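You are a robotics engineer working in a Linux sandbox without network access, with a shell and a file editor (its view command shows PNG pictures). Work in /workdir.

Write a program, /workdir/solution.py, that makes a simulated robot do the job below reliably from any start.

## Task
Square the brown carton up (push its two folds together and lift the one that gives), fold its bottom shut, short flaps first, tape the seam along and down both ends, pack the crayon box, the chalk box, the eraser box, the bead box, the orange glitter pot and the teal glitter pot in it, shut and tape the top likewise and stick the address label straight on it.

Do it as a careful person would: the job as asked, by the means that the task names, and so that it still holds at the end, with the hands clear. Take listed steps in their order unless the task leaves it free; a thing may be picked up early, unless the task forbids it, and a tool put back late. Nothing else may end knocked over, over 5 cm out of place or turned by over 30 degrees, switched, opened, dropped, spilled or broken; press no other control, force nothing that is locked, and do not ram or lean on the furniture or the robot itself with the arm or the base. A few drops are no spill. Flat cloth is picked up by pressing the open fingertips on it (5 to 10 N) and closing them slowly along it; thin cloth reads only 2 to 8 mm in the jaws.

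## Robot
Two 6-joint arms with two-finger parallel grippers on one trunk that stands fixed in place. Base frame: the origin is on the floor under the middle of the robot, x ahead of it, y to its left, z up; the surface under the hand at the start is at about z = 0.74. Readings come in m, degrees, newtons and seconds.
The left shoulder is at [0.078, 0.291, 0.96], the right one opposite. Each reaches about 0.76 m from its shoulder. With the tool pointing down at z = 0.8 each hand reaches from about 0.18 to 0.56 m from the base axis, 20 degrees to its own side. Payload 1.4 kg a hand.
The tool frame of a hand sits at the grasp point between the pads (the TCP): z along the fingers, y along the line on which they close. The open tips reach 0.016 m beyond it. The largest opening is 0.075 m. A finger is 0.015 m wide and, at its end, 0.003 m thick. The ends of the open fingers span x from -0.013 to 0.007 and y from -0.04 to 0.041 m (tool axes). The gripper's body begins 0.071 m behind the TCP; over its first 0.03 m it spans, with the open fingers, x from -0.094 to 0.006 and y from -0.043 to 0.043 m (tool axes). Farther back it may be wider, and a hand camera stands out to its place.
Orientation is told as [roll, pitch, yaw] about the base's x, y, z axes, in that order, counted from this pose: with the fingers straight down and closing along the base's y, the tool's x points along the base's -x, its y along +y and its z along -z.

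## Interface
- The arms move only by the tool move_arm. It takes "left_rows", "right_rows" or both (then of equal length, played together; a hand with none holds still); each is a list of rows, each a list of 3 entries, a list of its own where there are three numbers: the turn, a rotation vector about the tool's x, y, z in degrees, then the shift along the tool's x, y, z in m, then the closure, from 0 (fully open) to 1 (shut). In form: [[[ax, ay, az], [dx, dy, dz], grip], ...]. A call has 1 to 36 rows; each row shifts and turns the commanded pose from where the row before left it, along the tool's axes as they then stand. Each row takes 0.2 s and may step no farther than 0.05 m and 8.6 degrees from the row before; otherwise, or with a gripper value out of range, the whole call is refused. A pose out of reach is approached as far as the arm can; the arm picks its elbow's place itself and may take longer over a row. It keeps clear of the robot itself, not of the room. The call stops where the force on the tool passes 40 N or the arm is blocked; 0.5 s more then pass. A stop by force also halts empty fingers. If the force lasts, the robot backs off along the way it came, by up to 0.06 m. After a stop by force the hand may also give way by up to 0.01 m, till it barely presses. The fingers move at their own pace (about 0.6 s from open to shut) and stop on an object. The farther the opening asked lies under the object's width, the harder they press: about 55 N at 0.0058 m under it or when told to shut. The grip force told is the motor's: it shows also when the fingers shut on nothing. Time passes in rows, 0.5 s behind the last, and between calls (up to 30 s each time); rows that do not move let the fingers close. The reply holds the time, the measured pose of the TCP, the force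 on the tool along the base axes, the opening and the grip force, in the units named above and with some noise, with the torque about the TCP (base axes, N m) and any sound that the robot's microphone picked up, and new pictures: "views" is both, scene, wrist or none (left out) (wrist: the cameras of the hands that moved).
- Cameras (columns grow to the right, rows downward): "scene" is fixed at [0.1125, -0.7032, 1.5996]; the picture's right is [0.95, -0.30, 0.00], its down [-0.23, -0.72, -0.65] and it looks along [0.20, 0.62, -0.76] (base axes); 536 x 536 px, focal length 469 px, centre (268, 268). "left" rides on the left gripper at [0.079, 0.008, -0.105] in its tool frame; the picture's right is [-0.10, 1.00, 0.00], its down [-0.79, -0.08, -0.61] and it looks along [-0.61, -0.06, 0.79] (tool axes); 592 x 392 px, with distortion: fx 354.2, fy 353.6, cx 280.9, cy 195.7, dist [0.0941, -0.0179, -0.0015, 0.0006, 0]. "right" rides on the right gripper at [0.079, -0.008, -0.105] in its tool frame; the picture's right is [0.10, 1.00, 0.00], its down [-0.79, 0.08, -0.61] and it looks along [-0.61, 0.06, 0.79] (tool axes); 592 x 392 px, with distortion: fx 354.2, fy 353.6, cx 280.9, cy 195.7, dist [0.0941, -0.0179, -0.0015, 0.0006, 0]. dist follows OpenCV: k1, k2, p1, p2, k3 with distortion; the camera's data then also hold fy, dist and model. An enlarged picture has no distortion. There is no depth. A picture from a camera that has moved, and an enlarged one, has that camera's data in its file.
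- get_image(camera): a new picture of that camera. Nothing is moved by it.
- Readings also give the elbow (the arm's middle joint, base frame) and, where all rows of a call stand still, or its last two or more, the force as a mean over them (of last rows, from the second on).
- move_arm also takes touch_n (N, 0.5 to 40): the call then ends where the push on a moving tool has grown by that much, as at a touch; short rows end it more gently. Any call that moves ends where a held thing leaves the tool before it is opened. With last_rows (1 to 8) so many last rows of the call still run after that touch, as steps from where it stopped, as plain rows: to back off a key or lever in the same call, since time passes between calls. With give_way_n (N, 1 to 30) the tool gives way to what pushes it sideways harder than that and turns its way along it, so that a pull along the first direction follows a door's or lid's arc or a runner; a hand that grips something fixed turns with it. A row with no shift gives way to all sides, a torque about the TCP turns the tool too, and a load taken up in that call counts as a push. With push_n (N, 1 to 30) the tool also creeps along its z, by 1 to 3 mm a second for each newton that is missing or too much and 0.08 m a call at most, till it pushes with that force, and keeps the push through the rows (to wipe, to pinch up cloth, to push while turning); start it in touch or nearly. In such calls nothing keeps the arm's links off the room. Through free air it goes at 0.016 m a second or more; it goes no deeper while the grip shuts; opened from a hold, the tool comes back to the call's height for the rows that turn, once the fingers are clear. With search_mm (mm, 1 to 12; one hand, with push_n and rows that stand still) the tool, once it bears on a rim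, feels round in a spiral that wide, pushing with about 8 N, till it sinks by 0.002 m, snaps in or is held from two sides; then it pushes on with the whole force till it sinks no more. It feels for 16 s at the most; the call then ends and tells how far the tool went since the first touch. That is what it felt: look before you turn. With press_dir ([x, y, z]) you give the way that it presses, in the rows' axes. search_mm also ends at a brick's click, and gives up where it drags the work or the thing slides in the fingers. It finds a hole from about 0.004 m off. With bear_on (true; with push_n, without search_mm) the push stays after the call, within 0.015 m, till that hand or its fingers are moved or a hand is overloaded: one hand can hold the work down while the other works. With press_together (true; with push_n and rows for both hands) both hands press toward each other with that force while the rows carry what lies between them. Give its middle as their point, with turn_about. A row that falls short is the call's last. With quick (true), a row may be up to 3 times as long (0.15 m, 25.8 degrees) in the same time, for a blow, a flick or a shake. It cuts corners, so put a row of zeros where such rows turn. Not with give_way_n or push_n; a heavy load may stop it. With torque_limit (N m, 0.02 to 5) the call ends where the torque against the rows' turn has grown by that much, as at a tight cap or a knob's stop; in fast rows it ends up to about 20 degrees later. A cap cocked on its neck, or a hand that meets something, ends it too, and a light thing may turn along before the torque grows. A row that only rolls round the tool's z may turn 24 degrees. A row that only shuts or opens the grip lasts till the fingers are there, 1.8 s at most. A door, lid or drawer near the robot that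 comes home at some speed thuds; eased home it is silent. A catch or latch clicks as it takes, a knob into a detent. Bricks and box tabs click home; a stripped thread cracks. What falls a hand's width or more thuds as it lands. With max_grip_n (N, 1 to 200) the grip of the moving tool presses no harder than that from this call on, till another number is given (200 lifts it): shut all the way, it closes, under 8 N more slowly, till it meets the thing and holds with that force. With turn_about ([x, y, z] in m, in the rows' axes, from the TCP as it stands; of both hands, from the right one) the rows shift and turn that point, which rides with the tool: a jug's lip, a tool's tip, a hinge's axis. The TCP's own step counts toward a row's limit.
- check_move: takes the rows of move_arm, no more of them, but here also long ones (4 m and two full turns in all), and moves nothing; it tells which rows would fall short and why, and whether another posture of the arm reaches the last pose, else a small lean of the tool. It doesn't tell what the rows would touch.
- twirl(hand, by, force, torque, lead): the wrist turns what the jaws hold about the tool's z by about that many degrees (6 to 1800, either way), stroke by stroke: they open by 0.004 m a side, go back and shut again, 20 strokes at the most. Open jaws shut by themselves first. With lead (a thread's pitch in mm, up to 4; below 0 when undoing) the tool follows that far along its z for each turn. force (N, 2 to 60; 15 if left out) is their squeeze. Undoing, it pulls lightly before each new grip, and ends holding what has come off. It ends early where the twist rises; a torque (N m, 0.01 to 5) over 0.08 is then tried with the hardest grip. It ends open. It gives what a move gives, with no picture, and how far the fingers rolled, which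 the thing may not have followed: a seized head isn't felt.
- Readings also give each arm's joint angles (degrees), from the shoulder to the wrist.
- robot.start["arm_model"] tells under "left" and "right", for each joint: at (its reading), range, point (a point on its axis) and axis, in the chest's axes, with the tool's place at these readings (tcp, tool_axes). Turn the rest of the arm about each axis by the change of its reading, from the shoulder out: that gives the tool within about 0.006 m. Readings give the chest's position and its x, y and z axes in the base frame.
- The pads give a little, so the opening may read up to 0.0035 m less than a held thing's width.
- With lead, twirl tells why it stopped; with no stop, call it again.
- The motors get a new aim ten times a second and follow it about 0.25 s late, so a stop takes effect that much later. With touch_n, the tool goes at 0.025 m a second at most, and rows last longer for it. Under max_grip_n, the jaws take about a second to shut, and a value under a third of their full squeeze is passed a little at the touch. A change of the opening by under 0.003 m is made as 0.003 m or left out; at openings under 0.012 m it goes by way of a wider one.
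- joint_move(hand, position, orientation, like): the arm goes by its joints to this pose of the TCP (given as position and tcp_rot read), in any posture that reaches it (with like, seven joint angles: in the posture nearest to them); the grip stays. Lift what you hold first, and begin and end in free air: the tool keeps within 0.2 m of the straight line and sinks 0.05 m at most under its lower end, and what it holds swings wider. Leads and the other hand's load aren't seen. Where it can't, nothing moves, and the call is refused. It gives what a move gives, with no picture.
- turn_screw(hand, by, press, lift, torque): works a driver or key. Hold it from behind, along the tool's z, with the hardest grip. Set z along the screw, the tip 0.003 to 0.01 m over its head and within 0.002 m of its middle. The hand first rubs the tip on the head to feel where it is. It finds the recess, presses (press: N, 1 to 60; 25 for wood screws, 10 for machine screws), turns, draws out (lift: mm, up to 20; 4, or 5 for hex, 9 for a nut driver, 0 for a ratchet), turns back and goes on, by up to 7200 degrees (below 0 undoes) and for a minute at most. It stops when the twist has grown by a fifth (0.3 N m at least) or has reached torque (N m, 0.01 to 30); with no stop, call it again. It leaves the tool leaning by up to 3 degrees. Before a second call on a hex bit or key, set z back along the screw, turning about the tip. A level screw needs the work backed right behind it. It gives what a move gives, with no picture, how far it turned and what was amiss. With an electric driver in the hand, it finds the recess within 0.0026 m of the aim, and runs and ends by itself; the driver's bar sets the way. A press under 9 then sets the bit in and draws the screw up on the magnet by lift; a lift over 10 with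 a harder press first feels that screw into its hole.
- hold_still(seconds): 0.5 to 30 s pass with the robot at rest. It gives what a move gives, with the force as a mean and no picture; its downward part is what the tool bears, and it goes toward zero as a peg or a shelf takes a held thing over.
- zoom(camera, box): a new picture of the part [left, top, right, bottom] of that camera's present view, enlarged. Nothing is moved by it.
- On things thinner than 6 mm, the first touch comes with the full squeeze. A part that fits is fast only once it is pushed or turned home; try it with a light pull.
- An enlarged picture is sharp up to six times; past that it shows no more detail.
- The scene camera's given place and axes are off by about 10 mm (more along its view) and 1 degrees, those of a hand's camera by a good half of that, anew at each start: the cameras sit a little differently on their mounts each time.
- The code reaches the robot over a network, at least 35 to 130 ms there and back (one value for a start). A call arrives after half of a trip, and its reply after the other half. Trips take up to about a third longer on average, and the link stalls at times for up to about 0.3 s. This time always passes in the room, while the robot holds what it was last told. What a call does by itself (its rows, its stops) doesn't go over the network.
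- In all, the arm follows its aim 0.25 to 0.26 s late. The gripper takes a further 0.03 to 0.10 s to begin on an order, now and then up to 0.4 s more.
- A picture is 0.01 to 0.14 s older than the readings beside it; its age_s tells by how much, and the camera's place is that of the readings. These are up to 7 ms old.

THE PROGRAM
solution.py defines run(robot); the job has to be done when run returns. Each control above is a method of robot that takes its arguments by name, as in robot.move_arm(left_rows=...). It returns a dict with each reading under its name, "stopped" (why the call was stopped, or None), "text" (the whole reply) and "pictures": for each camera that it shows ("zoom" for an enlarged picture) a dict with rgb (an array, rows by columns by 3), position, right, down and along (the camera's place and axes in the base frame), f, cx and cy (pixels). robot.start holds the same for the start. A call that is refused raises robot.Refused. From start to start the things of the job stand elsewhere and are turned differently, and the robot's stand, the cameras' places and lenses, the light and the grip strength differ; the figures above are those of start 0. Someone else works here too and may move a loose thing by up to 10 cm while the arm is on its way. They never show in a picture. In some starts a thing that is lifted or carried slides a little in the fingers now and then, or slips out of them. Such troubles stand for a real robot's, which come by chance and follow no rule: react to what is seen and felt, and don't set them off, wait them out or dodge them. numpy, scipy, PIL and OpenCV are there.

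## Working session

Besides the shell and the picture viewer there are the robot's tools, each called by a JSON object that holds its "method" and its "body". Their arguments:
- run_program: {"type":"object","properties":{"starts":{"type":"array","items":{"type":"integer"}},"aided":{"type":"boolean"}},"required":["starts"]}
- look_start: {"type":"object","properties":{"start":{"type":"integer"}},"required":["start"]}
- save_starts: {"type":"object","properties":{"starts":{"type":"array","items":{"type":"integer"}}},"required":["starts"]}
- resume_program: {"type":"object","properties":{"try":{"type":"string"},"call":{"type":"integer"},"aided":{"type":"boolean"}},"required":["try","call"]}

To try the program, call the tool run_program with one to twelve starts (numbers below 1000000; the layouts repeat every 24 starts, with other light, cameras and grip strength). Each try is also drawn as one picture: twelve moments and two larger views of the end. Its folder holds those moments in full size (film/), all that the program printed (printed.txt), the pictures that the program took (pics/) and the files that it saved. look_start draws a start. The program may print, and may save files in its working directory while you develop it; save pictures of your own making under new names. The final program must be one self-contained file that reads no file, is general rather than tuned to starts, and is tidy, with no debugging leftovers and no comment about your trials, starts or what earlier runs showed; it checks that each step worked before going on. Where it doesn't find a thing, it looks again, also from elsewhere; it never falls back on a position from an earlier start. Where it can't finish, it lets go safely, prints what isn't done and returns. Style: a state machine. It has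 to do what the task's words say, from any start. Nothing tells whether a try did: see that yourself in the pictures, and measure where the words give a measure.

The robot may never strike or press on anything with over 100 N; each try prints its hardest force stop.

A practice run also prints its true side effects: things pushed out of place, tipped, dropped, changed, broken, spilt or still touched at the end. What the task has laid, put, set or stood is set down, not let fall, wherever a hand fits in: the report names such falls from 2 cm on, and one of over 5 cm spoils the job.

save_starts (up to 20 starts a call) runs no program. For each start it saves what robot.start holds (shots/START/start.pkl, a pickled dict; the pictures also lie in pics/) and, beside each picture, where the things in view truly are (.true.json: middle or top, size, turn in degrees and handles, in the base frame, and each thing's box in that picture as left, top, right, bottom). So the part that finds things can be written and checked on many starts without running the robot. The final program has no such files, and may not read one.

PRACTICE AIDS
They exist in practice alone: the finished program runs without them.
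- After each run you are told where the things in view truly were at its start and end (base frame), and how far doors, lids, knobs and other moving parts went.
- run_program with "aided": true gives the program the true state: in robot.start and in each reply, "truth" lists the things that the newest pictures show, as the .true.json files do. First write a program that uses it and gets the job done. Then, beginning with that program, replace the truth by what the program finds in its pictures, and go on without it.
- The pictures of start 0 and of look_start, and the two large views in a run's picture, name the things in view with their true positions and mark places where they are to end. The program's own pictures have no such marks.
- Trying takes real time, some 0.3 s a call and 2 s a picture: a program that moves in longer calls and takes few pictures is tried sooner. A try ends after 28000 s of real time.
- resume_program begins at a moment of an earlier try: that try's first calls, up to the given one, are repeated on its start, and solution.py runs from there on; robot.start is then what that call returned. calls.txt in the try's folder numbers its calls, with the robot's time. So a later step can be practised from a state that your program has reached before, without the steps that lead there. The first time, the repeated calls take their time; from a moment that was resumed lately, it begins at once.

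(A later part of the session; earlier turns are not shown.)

{"method": "resume_program", "body": {"try": "079_start14", "call": 504, "aided": true}}

```text
start 14: the program ran to its end; ended at 1068 s after 123 calls; force stops 0; side effects: none; picture: runs/080_start14/film.png
truly, at the start (base frame, m): brown carton middle [0.458, 0.111, 0.742], turned -97.0 degrees; crayon box middle [0.397, 0.357, 0.75], turned -139.0 degrees; brown carton inside top [0.419, 0.116, 0.818], turned -97.0 degrees; chalk box middle [0.515, 0.395, 0.752], turned -133.0 degrees; eraser box middle [0.652, 0.281, 0.754], turned -88.0 degrees; bead box middle [0.668, 0.488, 0.755], turned 157.0 degrees; orange glitter pot middle [0.612, 0.379, 0.761], turned -89.0 degrees; teal glitter pot middle [0.458, 0.507, 0.761], turned 27.0 degrees; address label middle [0.58, -0.406, 0.815], turned -89.0 degrees; brown carton back bottom flap middle [0.357, -0.027, 0.751], turned to 0.0 degrees (shut 90.0, open 0.0); brown carton back wall middle [0.44, -0.037, 0.751], turned to 178.0 degrees (shut 90.0, open 0.0); brown carton front bottom flap middle [0.375, 0.122, 0.742], turned to 0.0 degrees (shut 90.0, open 0.0); brown carton left bottom flap middle [0.383, 0.151, 0.748], turned to 0.0 degrees (shut 90.0, open 0.0); brown carton left wall middle [0.462, 0.141, 0.748], turned to 2.0 degrees (shut 90.0, open 0.0); brown carton back top flap middle [0.523, -0.048, 0.751], turned to 0.0 degrees (shut 90.0, open 0.0); brown carton front top flap middle [0.542, 0.101, 0.742], turned to 0.0 degrees (shut 90.0, open 0.0)
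truly, at the end (base frame, m): brown carton middle [0.435, -0.108, 0.787], turned 141.0 degrees; crayon box middle [0.5, -0.098, 0.757], turned 135.0 degrees; chalk box middle [0.547, -0.052, 0.759], turned 142.0 degrees; bead box middle [0.55, -0.064, 0.786], turned 151.0 degrees; orange glitter pot middle [0.399, -0.016, 0.768], turned -112.0 degrees; teal glitter pot middle [0.437, 0.029, 0.768], turned -52.0 degrees; address label middle [0.58, -0.406, 0.815], turned -89.0 degrees; red tape gun middle [0.316, -0.5, 0.769], turned 48.0 degrees; label feeder middle [0.606, -0.406, 0.777], turned -89.0 degrees
truly, parts that move: brown carton back bottom flap turns from 90 (shut) to 0 (open) degrees: 0 at the start, 0 to 90.2 on the way, 90 at the end; brown carton back wall turns from 90 (shut) to 0 (open) degrees: 178 at the start, 89.8 to 178 on the way, 89.9 at the end; brown carton front bottom flap turns from 90 (shut) to 0 (open) degrees: 0 at the start, 0 to 90.2 on the way, 90 at the end; brown carton left bottom flap turns from 90 (shut) to 0 (open) degrees: 0 at the start, 0 to 89.9 on the way, 89.7 at the end; brown carton left wall turns from 90 (shut) to 0 (open) degrees: 2 at the start, 2 to 90.2 on the way, 90.1 at the end; brown carton back top flap turns from 90 (shut) to 0 (open) degrees: 0 at the start, 0 to 90.3 on the way, 90.3 at the end; brown carton front top flap turns from 90 (shut) to 0 (open) degrees: 0 at the start, 0 to 90.3 on the way, 90.2 at the end; brown carton right wall turns from 90 (shut) to 0 (open) degrees: 90.2 at the start, 90.1 to 90.2 on the way, 90.1 at the end
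```

```bash
cd /workdir && dev/l.sh 5 0.55 | sed 's/np.float64//g'
```

```text
/workdir/runs/080_start14
#505 t853 start l (240,567,934) e(-2,5,0) r(0,0,0) f(1,-1,0) w51 F6 L(10,-9,10) | r (241,-565,941) e(-1,-3,7) r(-1,-1,0) f(0,0,2) w0 F0 L(-10,-9,10)
   #506 start 
    box (479,-51,788) -38 (0,0,0,0) 506
  hold right F (0.01, -28, 1) (15,21,21,28,10,24,35)
#512 t869 leaned l (241,567,935) e(-1,6,1) r(0,0,0) f(0,-1,-1) w51 F5 L(10,-9,10) | r (525,-97,905) e(1,1,-5) r(0,0,0) f(-5,-1,5) w45 F3 L(-10,-9,10)
   #513 leaned  Lb:90
    box (485,-51,788) -38 (0,22,1,1) 513
  stance F (0.015, 21, -10) (15,12,15,17,18,15,15,15)
  stance N (0.0, 6, 0) (28,25,24,22,20,15,16,15)
  hold left L (-0.09, 64, -1) (23,28,27,23,25,8,16)
  hold left R (0.05, -36, 1) (30,33,36,37,19,38,35)
  attitude right (13,16,11,17,17,17,17,17,17) (10,58,-81)
#523 t886 near l (242,568,935) e(0,6,1) r(0,0,0) f(0,-1,-1) w51 F3 L(10,-9,10) | r (417,-8,836) e(-15,2,2) r(1,4,0) f(3,1,-10) w0 F8 L(-10,9,-10)
   #524 near  Fb:90 Rb:90
    box (485,-51,788) -38 (90,22,1,1) 524
#540 t912 toe l (474,49,825) e(-5,-2,-3) r(0,0,0) f(6,-5,-10) w35 F8 L(12,9,-10) | r (474,3,835) e(6,-1,3) r(0,-2,0) f(-2,-1,-6) w0 F9 L(10,-9,10)
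   #541 toe  Kb:90 Rb:90
    box (485,-51,788) -38 (117,101,1,1) 541
#542 t914 foot l (462,69,880) e(2,5,1) r(0,-1,0) f(-1,1,0) w36 F4 L(-10,9,10) | r (473,5,827) e(11,-3,-3) r(-1,-3,0) f(-1,1,-5) w0 F11 L(-10,9,-10)
   #543 foot  Kb:90 Rb:90
    box (485,-51,788) -38 (97,110,1,1) 543
== shorts #543 t914 wall 81
#547 t922 68 l (434,32,853) e(-1,0,2) r(-2,0,-1) f(-6,2,0) w2 F5 L(10,-9,-10) | r (488,-11,922) e(-1,1,-5) r(0,1,0) f(1,-1,2) w0 F7 L(-10,9,-10)
   #548 68  Rb:90
    box (485,-50,788) -39 (88,88,1,68) 548
#552 t932 above l (434,32,853) e(-1,0,2) r(-1,0,-1) f(-5,2,-1) w2 F6 L(10,-9,-10) | r (552,-62,885) e(-1,0,-1) r(0,0,0) f(-1,-1,4) w0 F3 L(-23,-9,8)
#553 t933 on l (434,32,852) e(-1,0,2) r(0,0,-1) f(-5,2,-1) w2 F5 L(10,-9,-10) | r (552,-62,862) e(-1,0,7) r(0,0,0) f(1,1,-5) w0 F6 L(-9,9,-10)
   #554 on  Rb:90
    box (485,-50,788) -39 (88,88,1,69) 554
#555 t935 out l (392,6,867) e(1,3,-3) r(0,0,-1) f(-6,2,0) w20 F5 L(-10,9,-2) | r (557,-60,863) e(5,2,7) r(1,-1,0) f(0,1,-5) w0 F6 L(-9,9,-10)
   #556 out 
    box (485,-50,788) -38 (88,88,1,66) 556
#557 t936 flat l (392,7,867) e(2,4,-3) r(0,0,0) f(-6,2,0) w20 F5 L(-10,9,-2) | r (568,-49,853) e(13,10,14) r(2,-4,1) f(0,0,-9) w0 F8 L(10,9,-10)
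#558 t938 pinned l (392,7,867) e(1,4,-3) r(0,0,0) f(-6,2,0) w20 F5 L(-10,9,-2) | r (565,-49,842) e(10,10,4) r(2,-3,1) f(-1,0,-13) w0 F11 L(10,9,-10)
   #559 pinned  Lb:90
    box (485,-50,788) -38 (90,90,1,90) 559
== left #559 t938 wall 128
#564 t955 leaned l (430,-39,901) e(0,1,-8) r(0,0,0) f(-2,4,4) w45 F3 L(-10,-9,10) | r (564,-49,842) e(10,10,4) r(2,-3,1) f(-1,0,-13) w0 F13 L(10,9,-10)
   #565 leaned  Lb:90
    box (484,-48,788) -39 (90,90,28,90) 565
#570 t965 both l (428,-17,845) e(-2,-9,9) r(-3,-1,-1) f(3,-1,-17) w70 F15 L(10,9,-10) | r (564,-49,842) e(10,10,3) r(2,-3,1) f(-1,0,-13) w0 F12 L(10,9,-10)
   #571 both  Rb:90
    box (484,-48,788) -39 (90,90,88,90) 571
#572 t967 shut l (430,-14,844) e(1,-6,8) r(-3,-2,-1) f(2,-1,-17) w70 F16 L(10,9,-10) | r (557,-53,877) e(2,6,-2) r(1,0,1) f(-2,-1,2) w0 F3 L(-10,-9,10)
   #573 shut  Rb:90
    box (484,-48,788) -39 (90,90,90,90) 573
== shut #573 t967 wall 177
== held #582 t984 wall 208
  #587 (-121,-45,-15,3,0) (-117,6,-56) trim (0,-4,7)
  #588 t997 move_arm !!  heard: rip
  #588 (-117,-45,-15,5,0) (-117,2,-53) trim (0,-5,12)
  #589 t998 move_arm !!  heard: snap, rip
  #589 (-117,-30,-15,5,0) (-116,0,-32) trim (0,-5,13)
  #590 t1000 move_arm !!  heard: rip
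  #590 (-117,-15,-15,5,0) (-116,0,-17) trim (0,-5,14)
  #591 t1001 move_arm !!  heard: rip
  #591 (-117,-6,-10,4,0) (-106,-5,8) trim (0,-2,6)
  #592 t1002 move_arm !!  heard: rip
  #592 (-102,12,-5,1,-3) (-76,2,12) trim (-14,-3,-5)
  #593 (-65,12,9,0,-6) (-70,-6,13) trim (3,0,-5)
  #594 t1006 move_arm !!  heard: rip
  #594 (-40,12,15,0,-6) (-47,-3,13) trim (8,2,-5)
  #595 t1008 move_arm !!  heard: rip
  #595 (-20,12,20,0,-6) (-20,2,13) trim (8,1,-5)
#595 t1008 begun l (432,-12,845) e(2,-4,8) r(-3,-2,0) f(1,-1,-16) w70 F15 L(10,9,-10) | r (481,-17,1046) e(3,-3,5) r(0,-1,-1) f(0,1,-6) w22 F5 L(-10,9,-10)
   #596 begun  Rb:90
    box (484,-48,788) -39 (90,90,90,90) 596
  attitude left (19,17,10,19,19,19,19) (17,-94,-31)
  #603 t1022 move_arm !!  heard: rip
  #603 (10,12,28,0,-6) (12,1,12) trim (6,1,-5)
  #604 t1024 move_arm !!  heard: rip
  #604 (45,12,36,0,-6) (43,-1,13) trim (8,1,-5)
  #605 t1026 move_arm !!  heard: rip
  #605 (75,12,44,0,-6) (78,3,13) trim (6,-1,-5)
  #606 t1027 move_arm !!  heard: rip
  #606 (99,12,50,0,-6) (96,5,12) trim (8,-4,-5)
  #607 (103,10,52,0,-3) (102,2,12) trim (8,-5,-5)
  #608 (108,9,52,0,-3) (107,0,12) trim (9,-4,-5)
  #609 (114,9,52,0,-3) (124,5,-12) trim (3,-7,-5)
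  #610 t1031 move_arm !!  heard: rip
  #610 (124,-15,52,-9,0) (121,0,-26) trim (0,-7,2)
  #611 (124,-32,52,-9,0) (121,-4,-30) trim (0,-5,1)
  #612 t1033 move_arm !!  heard: rip, snap, rip
  #612 (124,-48,52,-9,0) (121,-3,-47) trim (0,-3,0)
  #613 t1035 move_arm !!  heard: snap
  #613 (124,-48,38,-7,0) (120,-1,-48) trim (0,-2,0)
  #614 (124,-48,25,-7,0) (124,-2,-45) trim (0,-1,-1)
#615 t1040 cut l (519,-1,846) e(-2,1,8) r(-1,-1,-1) f(0,-2,-18) w0 F21 L(10,9,-10) | r (331,108,1072) e(2,-2,-6) r(0,0,0) f(-4,-3,4) w22 F7 L(-10,-9,10)
   #616 cut  Kb:90
    box (484,-48,788) -39 (90,90,90,90) 616
#626 t1068 taped l (247,564,930) e(5,2,-4) r(-1,0,0) f(-1,1,6) w0 F2 L(-10,-9,10) | r (240,-560,930) e(-2,2,-4) r(1,0,-1) f(1,0,8) w50 F3 L(-10,-9,10)
   #627 taped 
    box (484,-48,788) -39 (90,90,90,90) 627
== taped #627 t1068 wall 376
end #627 t1068 wall 376
```

View /workdir/tmp/m.png

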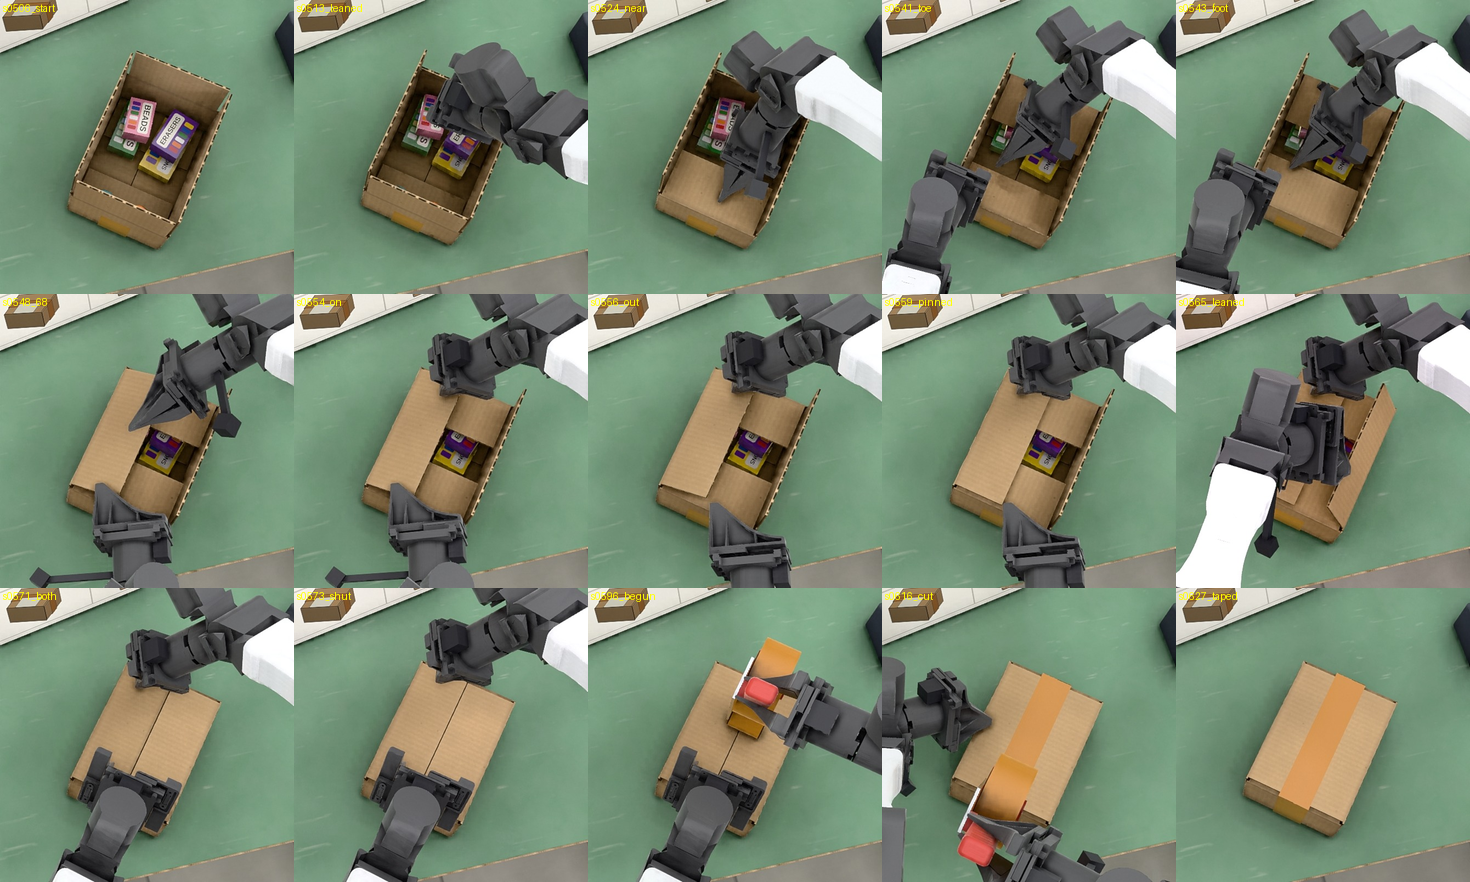

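```bash
cd /workdir; cat >> dev/devlib.py <<'E'
def peek(body,h,tg,side,tag,half=110,dists=(.16,.2,.26)):
    """wrist zoom on tg from a camera that lies as far as can be toward `side`"""
    c=[body.viewpoint(h,tg,d,R,.3) for R in ATTITUDES for d in dists]; e=body.ease(h,stack(c),body.outlines)
    sc=np.array([unit((P@body.eye(h)).p-tg)@unit(side) for P in c])-5*(e<12)
    body.travel(h,c[sc.argmax()]); body.wait(.5); cam=body.look(h); u,v=cam.project(tg); u=np.clip(u,half,591-half); v=np.clip(v,half,391-half)
    z=Camera(body.robot.zoom(camera=h,box=[int(u-half),int(v-half),int(u+half),int(v+half)])['pictures']['zoom']); keep(z,tag); return z
E
cat > dev/x49.py <<'E'
def experiment(job, body, state):
    C=job.C; body.things['carton']=C=C._replace(upper=SHUT); body.things['gun']=block(job.rest,(-.155,-.065,0),(.155,.065,.06))
    peek(body,'right',C.pose@vec(.11,0,0),C.pose.R@vec(1,0,.3),'far')
    peek(body,'left',C.pose@vec(-.11,0,0),C.pose.R@vec(-1,0,.3),'near'); body.park('left')
    L=vec(.54,-.406,.815)
    peek(body,'right',L,vec(-.3,0,1),'top',130); peek(body,'right',L,vec(-1,1,.0),'side',130); peek(body,'right',L,vec(0,-1,.0),'side2',130)
    body.park('right'); snap('label',vec(.58,-.406,.81),.11); log(SPY.truth['address label'],SPY.truth['label feeder'])
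    snap('card',vec(.8,-.05,.85),.3)
E
dev/b.sh dev/x49.py runs/080_start14/ck_0627_taped.pkl
```

```text
resume: runs/080_start14/ck_0627_taped.pkl
```

{"method": "resume_program", "body": {"try": "080_start14", "call": 627, "aided": true}}

```text
start 14: the program ran to its end; ended at 1112 s after 24 calls; force stops 0; side effects: none; picture: runs/081_start14/film.png
truly, at the start (base frame, m): brown carton middle [0.458, 0.111, 0.742], turned -97.0 degrees; crayon box middle [0.397, 0.357, 0.75], turned -139.0 degrees; brown carton inside top [0.419, 0.116, 0.818], turned -97.0 degrees; chalk box middle [0.515, 0.395, 0.752], turned -133.0 degrees; eraser box middle [0.652, 0.281, 0.754], turned -88.0 degrees; bead box middle [0.668, 0.488, 0.755], turned 157.0 degrees; orange glitter pot middle [0.612, 0.379, 0.761], turned -89.0 degrees; teal glitter pot middle [0.458, 0.507, 0.761], turned 27.0 degrees; address label middle [0.58, -0.406, 0.815], turned -89.0 degrees; brown carton back bottom flap middle [0.357, -0.027, 0.751], turned to 0.0 degrees (shut 90.0, open 0.0); brown carton back wall middle [0.44, -0.037, 0.751], turned to 178.0 degrees (shut 90.0, open 0.0); brown carton front bottom flap middle [0.375, 0.122, 0.742], turned to 0.0 degrees (shut 90.0, open 0.0); brown carton left bottom flap middle [0.383, 0.151, 0.748], turned to 0.0 degrees (shut 90.0, open 0.0); brown carton left wall middle [0.462, 0.141, 0.748], turned to 2.0 degrees (shut 90.0, open 0.0); brown carton back top flap middle [0.523, -0.048, 0.751], turned to 0.0 degrees (shut 90.0, open 0.0); brown carton front top flap middle [0.542, 0.101, 0.742], turned to 0.0 degrees (shut 90.0, open 0.0)
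truly, at the end (base frame, m): brown carton middle [0.435, -0.108, 0.787], turned 141.0 degrees; address label middle [0.58, -0.406, 0.815], turned -89.0 degrees; red tape gun middle [0.316, -0.5, 0.769], turned 48.0 degrees; label feeder middle [0.606, -0.406, 0.777], turned -89.0 degrees
truly, parts that move: brown carton back bottom flap turns from 90 (shut) to 0 (open) degrees: 0 at the start, 0 to 90.1 on the way, 90 at the end; brown carton back wall turns from 90 (shut) to 0 (open) degrees: 178 at the start, 89.8 to 178 on the way, 89.9 at the end; brown carton front bottom flap turns from 90 (shut) to 0 (open) degrees: 0 at the start, 0 to 90.1 on the way, 90 at the end; brown carton left bottom flap turns from 90 (shut) to 0 (open) degrees: 0 at the start, 0 to 89.8 on the way, 89.7 at the end; brown carton left wall turns from 90 (shut) to 0 (open) degrees: 2 at the start, 2 to 90.2 on the way, 90.1 at the end; brown carton back top flap turns from 90 (shut) to 0 (open) degrees: 0 at the start, 0 to 90.3 on the way, 90.3 at the end; brown carton front top flap turns from 90 (shut) to 0 (open) degrees: 0 at the start, 0 to 90.3 on the way, 90.2 at the end; brown carton right top flap turns from 90 (shut) to 0 (open) degrees: 0.4 at the start, -0.1 to 116.7 on the way, 90 at the end
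```

```bash
cd /workdir && dev/l.sh 3 1.0
```

```text
/workdir/runs/081_start14
   #650 label 
{'name': 'address label', 'centre': [0.58, -0.406, 0.815], 'size': [0.076, 0.114, 0.0], 'yaw': -89.0, 'tilt': 0, 'foot_top_z': [0.814, 0.816], 'call': 650} {'name': 'label feeder', 'centre': [0.606, -0.406, 0.777], 'size': [0.12, 0.118, 0.075], 'yaw': -89.0, 'tilt': 0, 'foot_top_z': [0.74, 0.815], '
   #651 card 
end #651 t1112 wall 41
```

View /workdir/tmp/m.png

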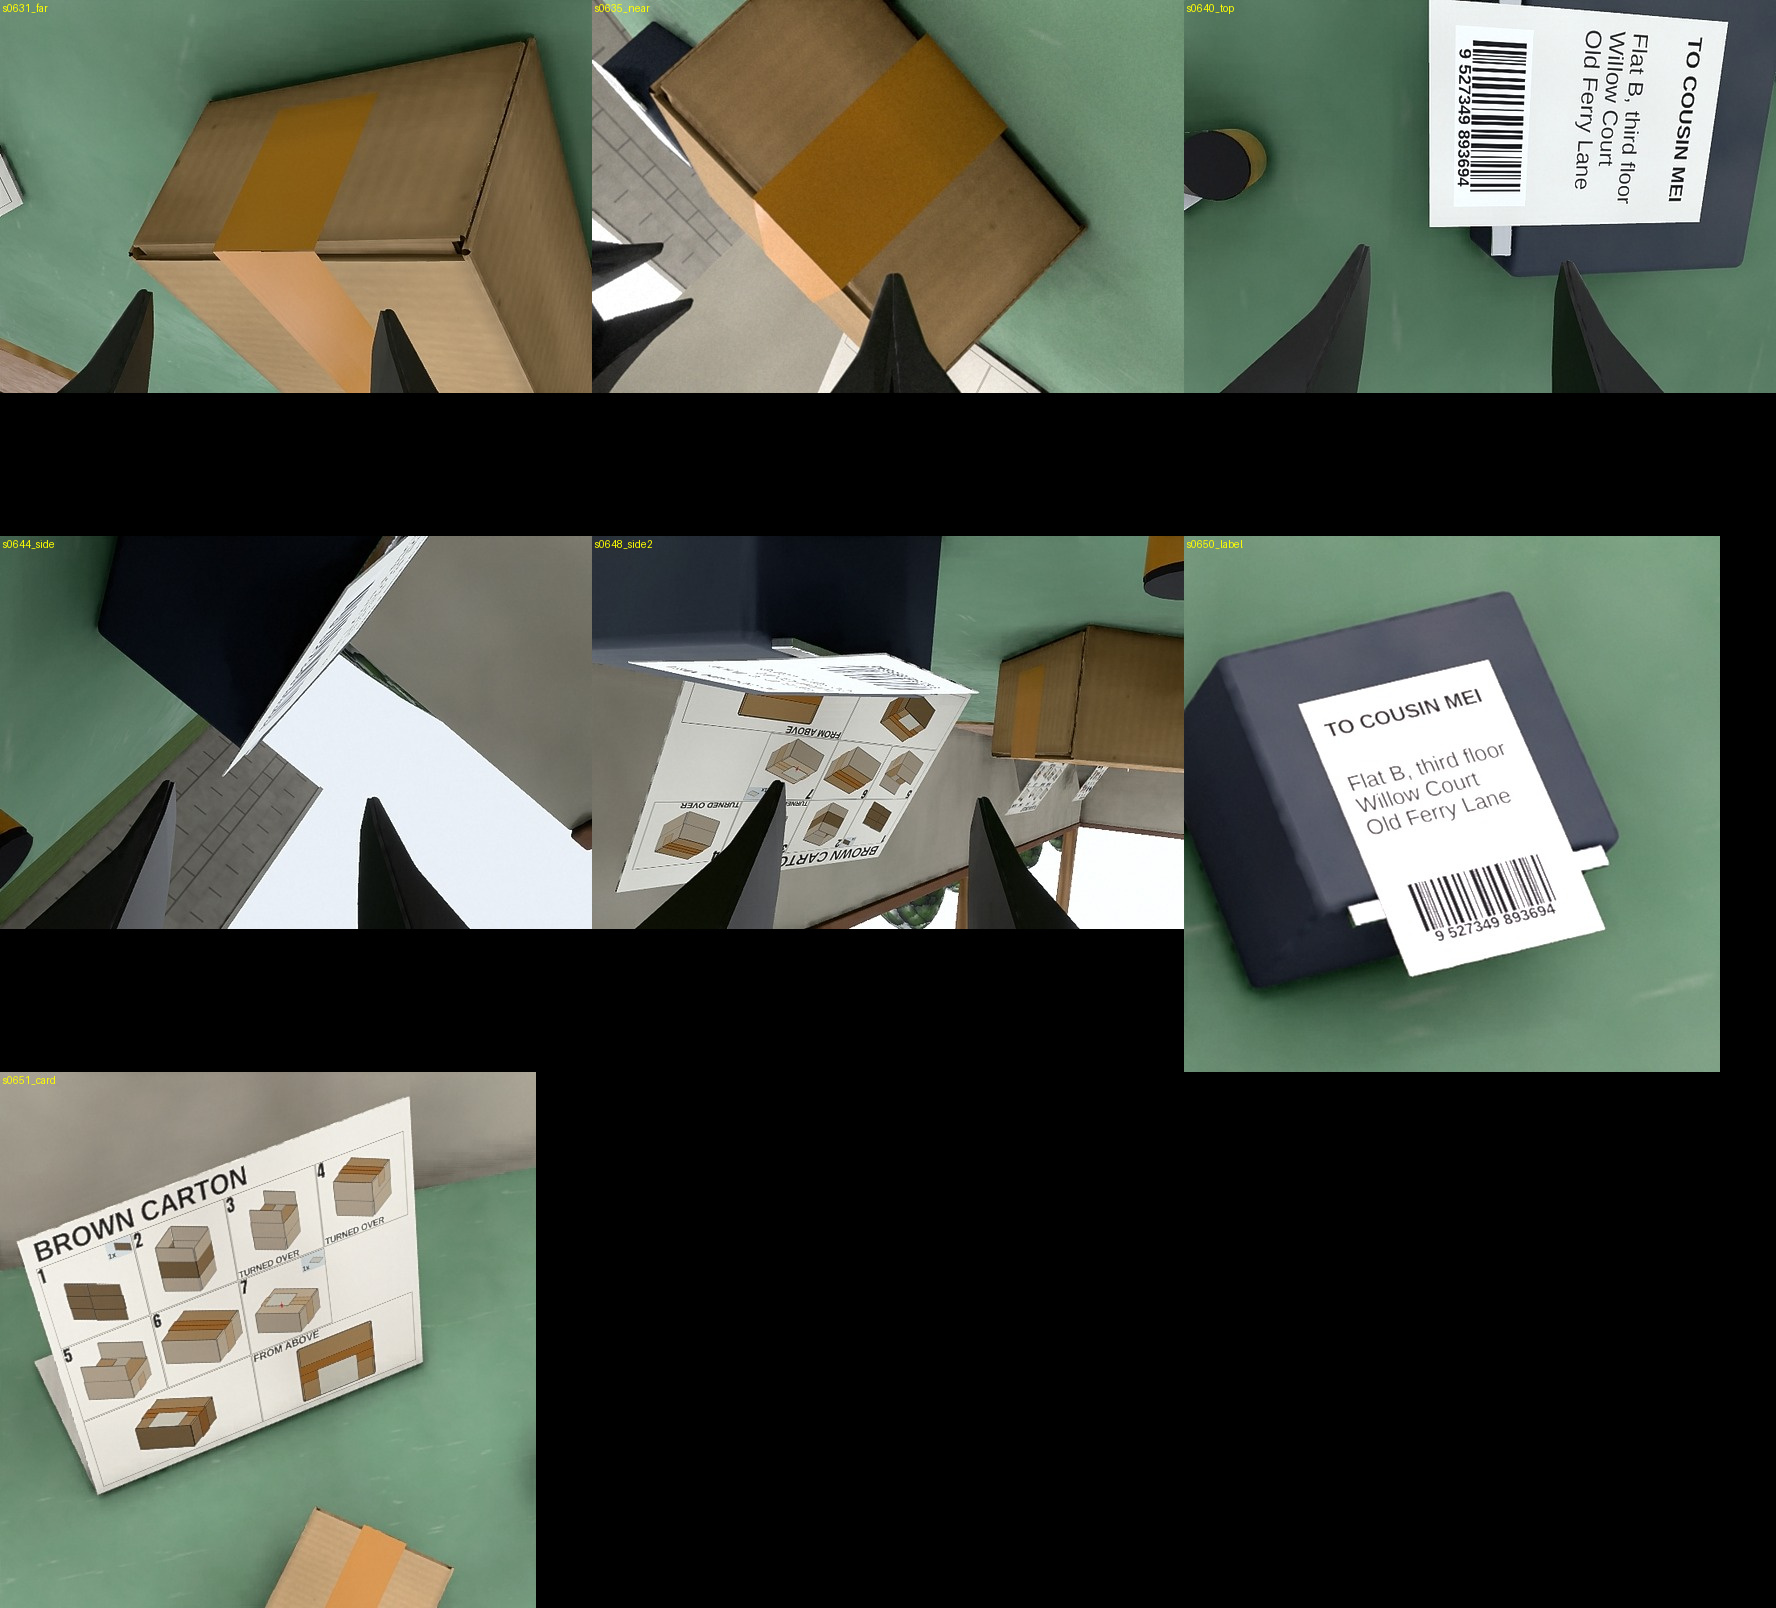

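```bash
cd /workdir
cat > dev/t6.py <<'E'
from off import *
b=fake_body(); W=standing(.475,-.05,-38,upper=SHUT,lower=SHUT)
def pinch(phi,flip,al,roll=0):
    g=vec(-.045,-np.clip(phi/40,-1,1)*.024,0)
    return tip_at(g,rot(Z,phi)@rot(Y,al)@rot(X,roll)@axes(X,y=flip*Z))
phis=range(-90,91,15)
print('phi     ',ints(phis))
for turn in (0,180):
  L=W.pose@level(0,-.032,.0483+.003,turn)
  for al in (0,10,20,30):
    for flip in (1,-1):
        print('place',turn,al,flip,ints(b.ease('right',stack([L@pinch(p,flip,al) for p in phis]),[TABLE_TOP],width=0,touched=[W.hull])))
for n in range(24):
    T=truth(n)
    if 'address label' not in T: print(n,'-'); continue
    t=T['address label']; L=level(*t['centre'],t['yaw']+90); F=block(L,(-.033,-.06,-.075),(.085,.06,-.001)); s='%2d %s'%(n,ints(vec(100*L.p[0],100*L.p[1],L.yaw)))
    for al in (0,20):
        s+=' '+ints(np.max([b.ease('right',stack([L@pinch(p,flip,al) for p in phis]),[TABLE_TOP],width=.01,touched=[F]) for flip in (1,-1)],0).clip(-9,99))
    print(s)
E
cd dev; python3 t6.py
```

```text
phi      (-90,-75,-60,-45,-30,-15,0,15,30,45,60,75,90)
place 0 0 1 (-149,-128,-100,-66,-84,-51,-28,-11,-28,-39,-43,-40,-31)
place 0 0 -1 (-166,-159,-143,-120,-84,-67,-69,-5,-10,-23,-34,-42,-43)
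place 0 10 1 (-139,-117,-89,-60,-78,-25,-23,-25,0,-16,-23,-20,-9)
place 0 10 -1 (-155,-148,-133,-108,-71,-79,-1,-1,-2,2,-13,-22,-23)
place 0 20 1 (-124,-103,-75,-82,-53,-13,-42,-37,-5,11,3,6,17)
place 0 20 -1 (-140,-133,-118,-93,-78,-46,8,8,8,9,10,4,4)
place 0 30 1 (-104,-84,-70,-78,-26,-26,-52,-40,-12,8,19,22,23)
place 0 30 -1 (-120,-114,-99,-76,-80,-22,15,15,15,16,17,20,18)
place 180 0 1 (-16,-6,-6,-84,-59,-88,-126,-159,-185,-200,-199,-188,-168)
place 180 0 -1 (-30,-22,-13,-35,-57,-80,-70,-111,-149,-178,-194,-200,-197)
place 180 10 1 (8,12,-1,-1,-85,-75,-114,-148,-174,-189,-188,-177,-157)
place 180 10 -1 (-8,9,-20,-24,-28,-81,-59,-100,-138,-167,-183,-190,-186)
place 180 20 1 (20,15,8,7,-50,-74,-99,-132,-158,-173,-172,-161,-142)
place 180 20 -1 (13,-3,-34,-43,-14,-56,-79,-86,-123,-152,-167,-173,-170)
place 180 30 1 (23,20,17,16,-26,-83,-82,-114,-139,-152,-151,-141,-122)
place 180 30 -1 (8,-11,-38,-53,-27,-28,-81,-69,-104,-132,-147,-153,-149)
 0 (41,-49,-13) (-9,-7,-9,-9,-9,-9,-9,-9,-9,-9,-9,-9,-9) (9,8,12,20,-7,-9,-9,20,9,8,11,-2,-9)
 1 (48,-48,4) (-9,-9,-9,-9,-9,-9,-9,-9,-9,-9,-9,-9,-9) (9,13,19,9,-3,8,28,15,8,10,-9,-9,-9)
 2 (28,-35,9) (-9,-9,-9,-9,-6,-9,-9,-9,-9,-9,-9,-7,-9) (-9,-9,-9,-9,-7,-9,-9,-9,-9,-9,7,3,1)
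 3 (55,-38,25) (-1,-9,-9,-9,-9,-9,-9,-1,-9,-9,-9,-9,-9) (9,13,19,8,7,21,23,11,7,-9,-9,-9,-9)
 4 (37,-47,19) (-9,-9,-9,-9,-9,-9,-9,-9,-9,-9,-9,-9,-9) (9,5,-9,-9,-9,14,8,9,6,-4,-9,-9,-9)
 5 (47,-36,16) (-7,-9,-9,-9,-9,-9,-9,-9,-9,-9,-9,-9,-9) (9,10,19,6,-9,-7,18,14,7,10,-6,-9,-9)
 6 (38,-38,0) (-9,-8,-9,-9,-9,-9,-9,-9,-9,-9,-5,-9,-9) (9,11,9,6,-9,-9,-9,-9,4,6,16,5,-5)
 7 (46,-42,20) (-9,-9,-9,-9,-9,-9,-9,-9,-9,-9,-9,-9,-9) (9,13,8,-9,-9,14,16,8,9,-9,-9,-9,-9)
 8 (52,-42,-10) (-9,-9,-6,-9,-9,-9,-9,-9,-9,-3,-9,-9,-9) (-9,10,10,18,24,6,2,17,22,11,7,-4,-9)
 9 (34,-39,-18) (-9,-9,-6,-6,-9,-9,-9,-9,-9,-7,-6,-9,-9) (8,13,13,2,-9,-9,-9,-9,-9,-9,-9,3,7)
10 (41,-51,12) (-9,-9,-9,-9,-9,-9,-9,-9,-9,-9,-9,-9,-9) (9,13,-4,-9,-9,23,12,7,12,-5,-9,-9,-9)
11 (61,-52,29) (5,-4,-9,-9,-2,10,6,-9,-9,-9,-9,-9,-9) (9,19,21,25,37,26,13,-9,-9,-9,-9,-9,-9)
12 (42,-32,0) (-9,-7,-9,-9,-9,-9,-9,-9,-9,-9,-9,-9,-9) (2,13,9,12,14,-9,-9,-3,14,8,9,10,0)
13 (40,-46,25) (-9,-9,-9,-9,-9,-9,-9,-9,-9,-9,-9,-9,-9) (9,2,-9,-9,-9,14,8,9,0,-9,-9,-9,-9)
14 (58,-41,1) (-9,-7,2,-9,-9,-9,-9,-9,2,-6,-9,-9,-9) (-9,9,16,28,22,12,19,32,17,8,-7,-9,-9)
15 (47,-45,-20) (-9,-9,-9,-9,-9,-9,-9,-9,-9,-9,-9,-9,-9) (-3,12,9,13,25,4,-9,4,24,12,7,11,-4)
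16 (31,-52,8) (-9,-9,-9,-9,-9,-9,-9,-3,-9,-9,-9,-9,-9) (-9,-9,-9,-9,-9,-9,2,11,4,-5,-9,-9,-9)
17 (52,-38,25) (-6,-9,-9,-9,-9,-9,-9,-3,-9,-9,-9,-9,-9) (9,13,18,2,1,17,21,10,7,-9,-9,-9,-9)
18 (45,-36,-32) (-9,-9,-9,-9,-9,-9,-9,-9,-9,-9,-9,-9,-9) (-9,-9,-3,11,9,15,12,-9,-9,8,15,8,9)
19 (44,-43,-14) (-9,-9,-9,-9,-9,-9,-9,-9,-9,-9,-8,-9,-9) (1,11,9,15,14,-9,-9,-1,16,8,9,4,-6)
20 (55,-35,16) (-9,-2,-9,-9,-9,-9,-9,-9,-4,-9,-9,-9,-9) (9,12,19,21,7,9,24,20,10,8,-9,-9,-9)
21 (44,-42,-4) (-9,-5,-9,-9,-9,-9,-9,-9,-9,-7,-9,-9,-9) (9,9,11,22,-2,-9,-4,22,10,8,12,-1,-9)
22 (48,-51,-23) (-9,-9,-7,-9,-9,-9,-9,-9,-9,-3,-9,-9,-9) (-9,10,9,17,25,7,1,15,23,11,7,-1,-9)
23 (44,-36,9) (-8,-9,-9,-9,-9,-9,-9,-9,-9,-7,-9,-9,-9) (9,9,13,16,-9,-9,3,16,8,9,6,-4,-9)
```

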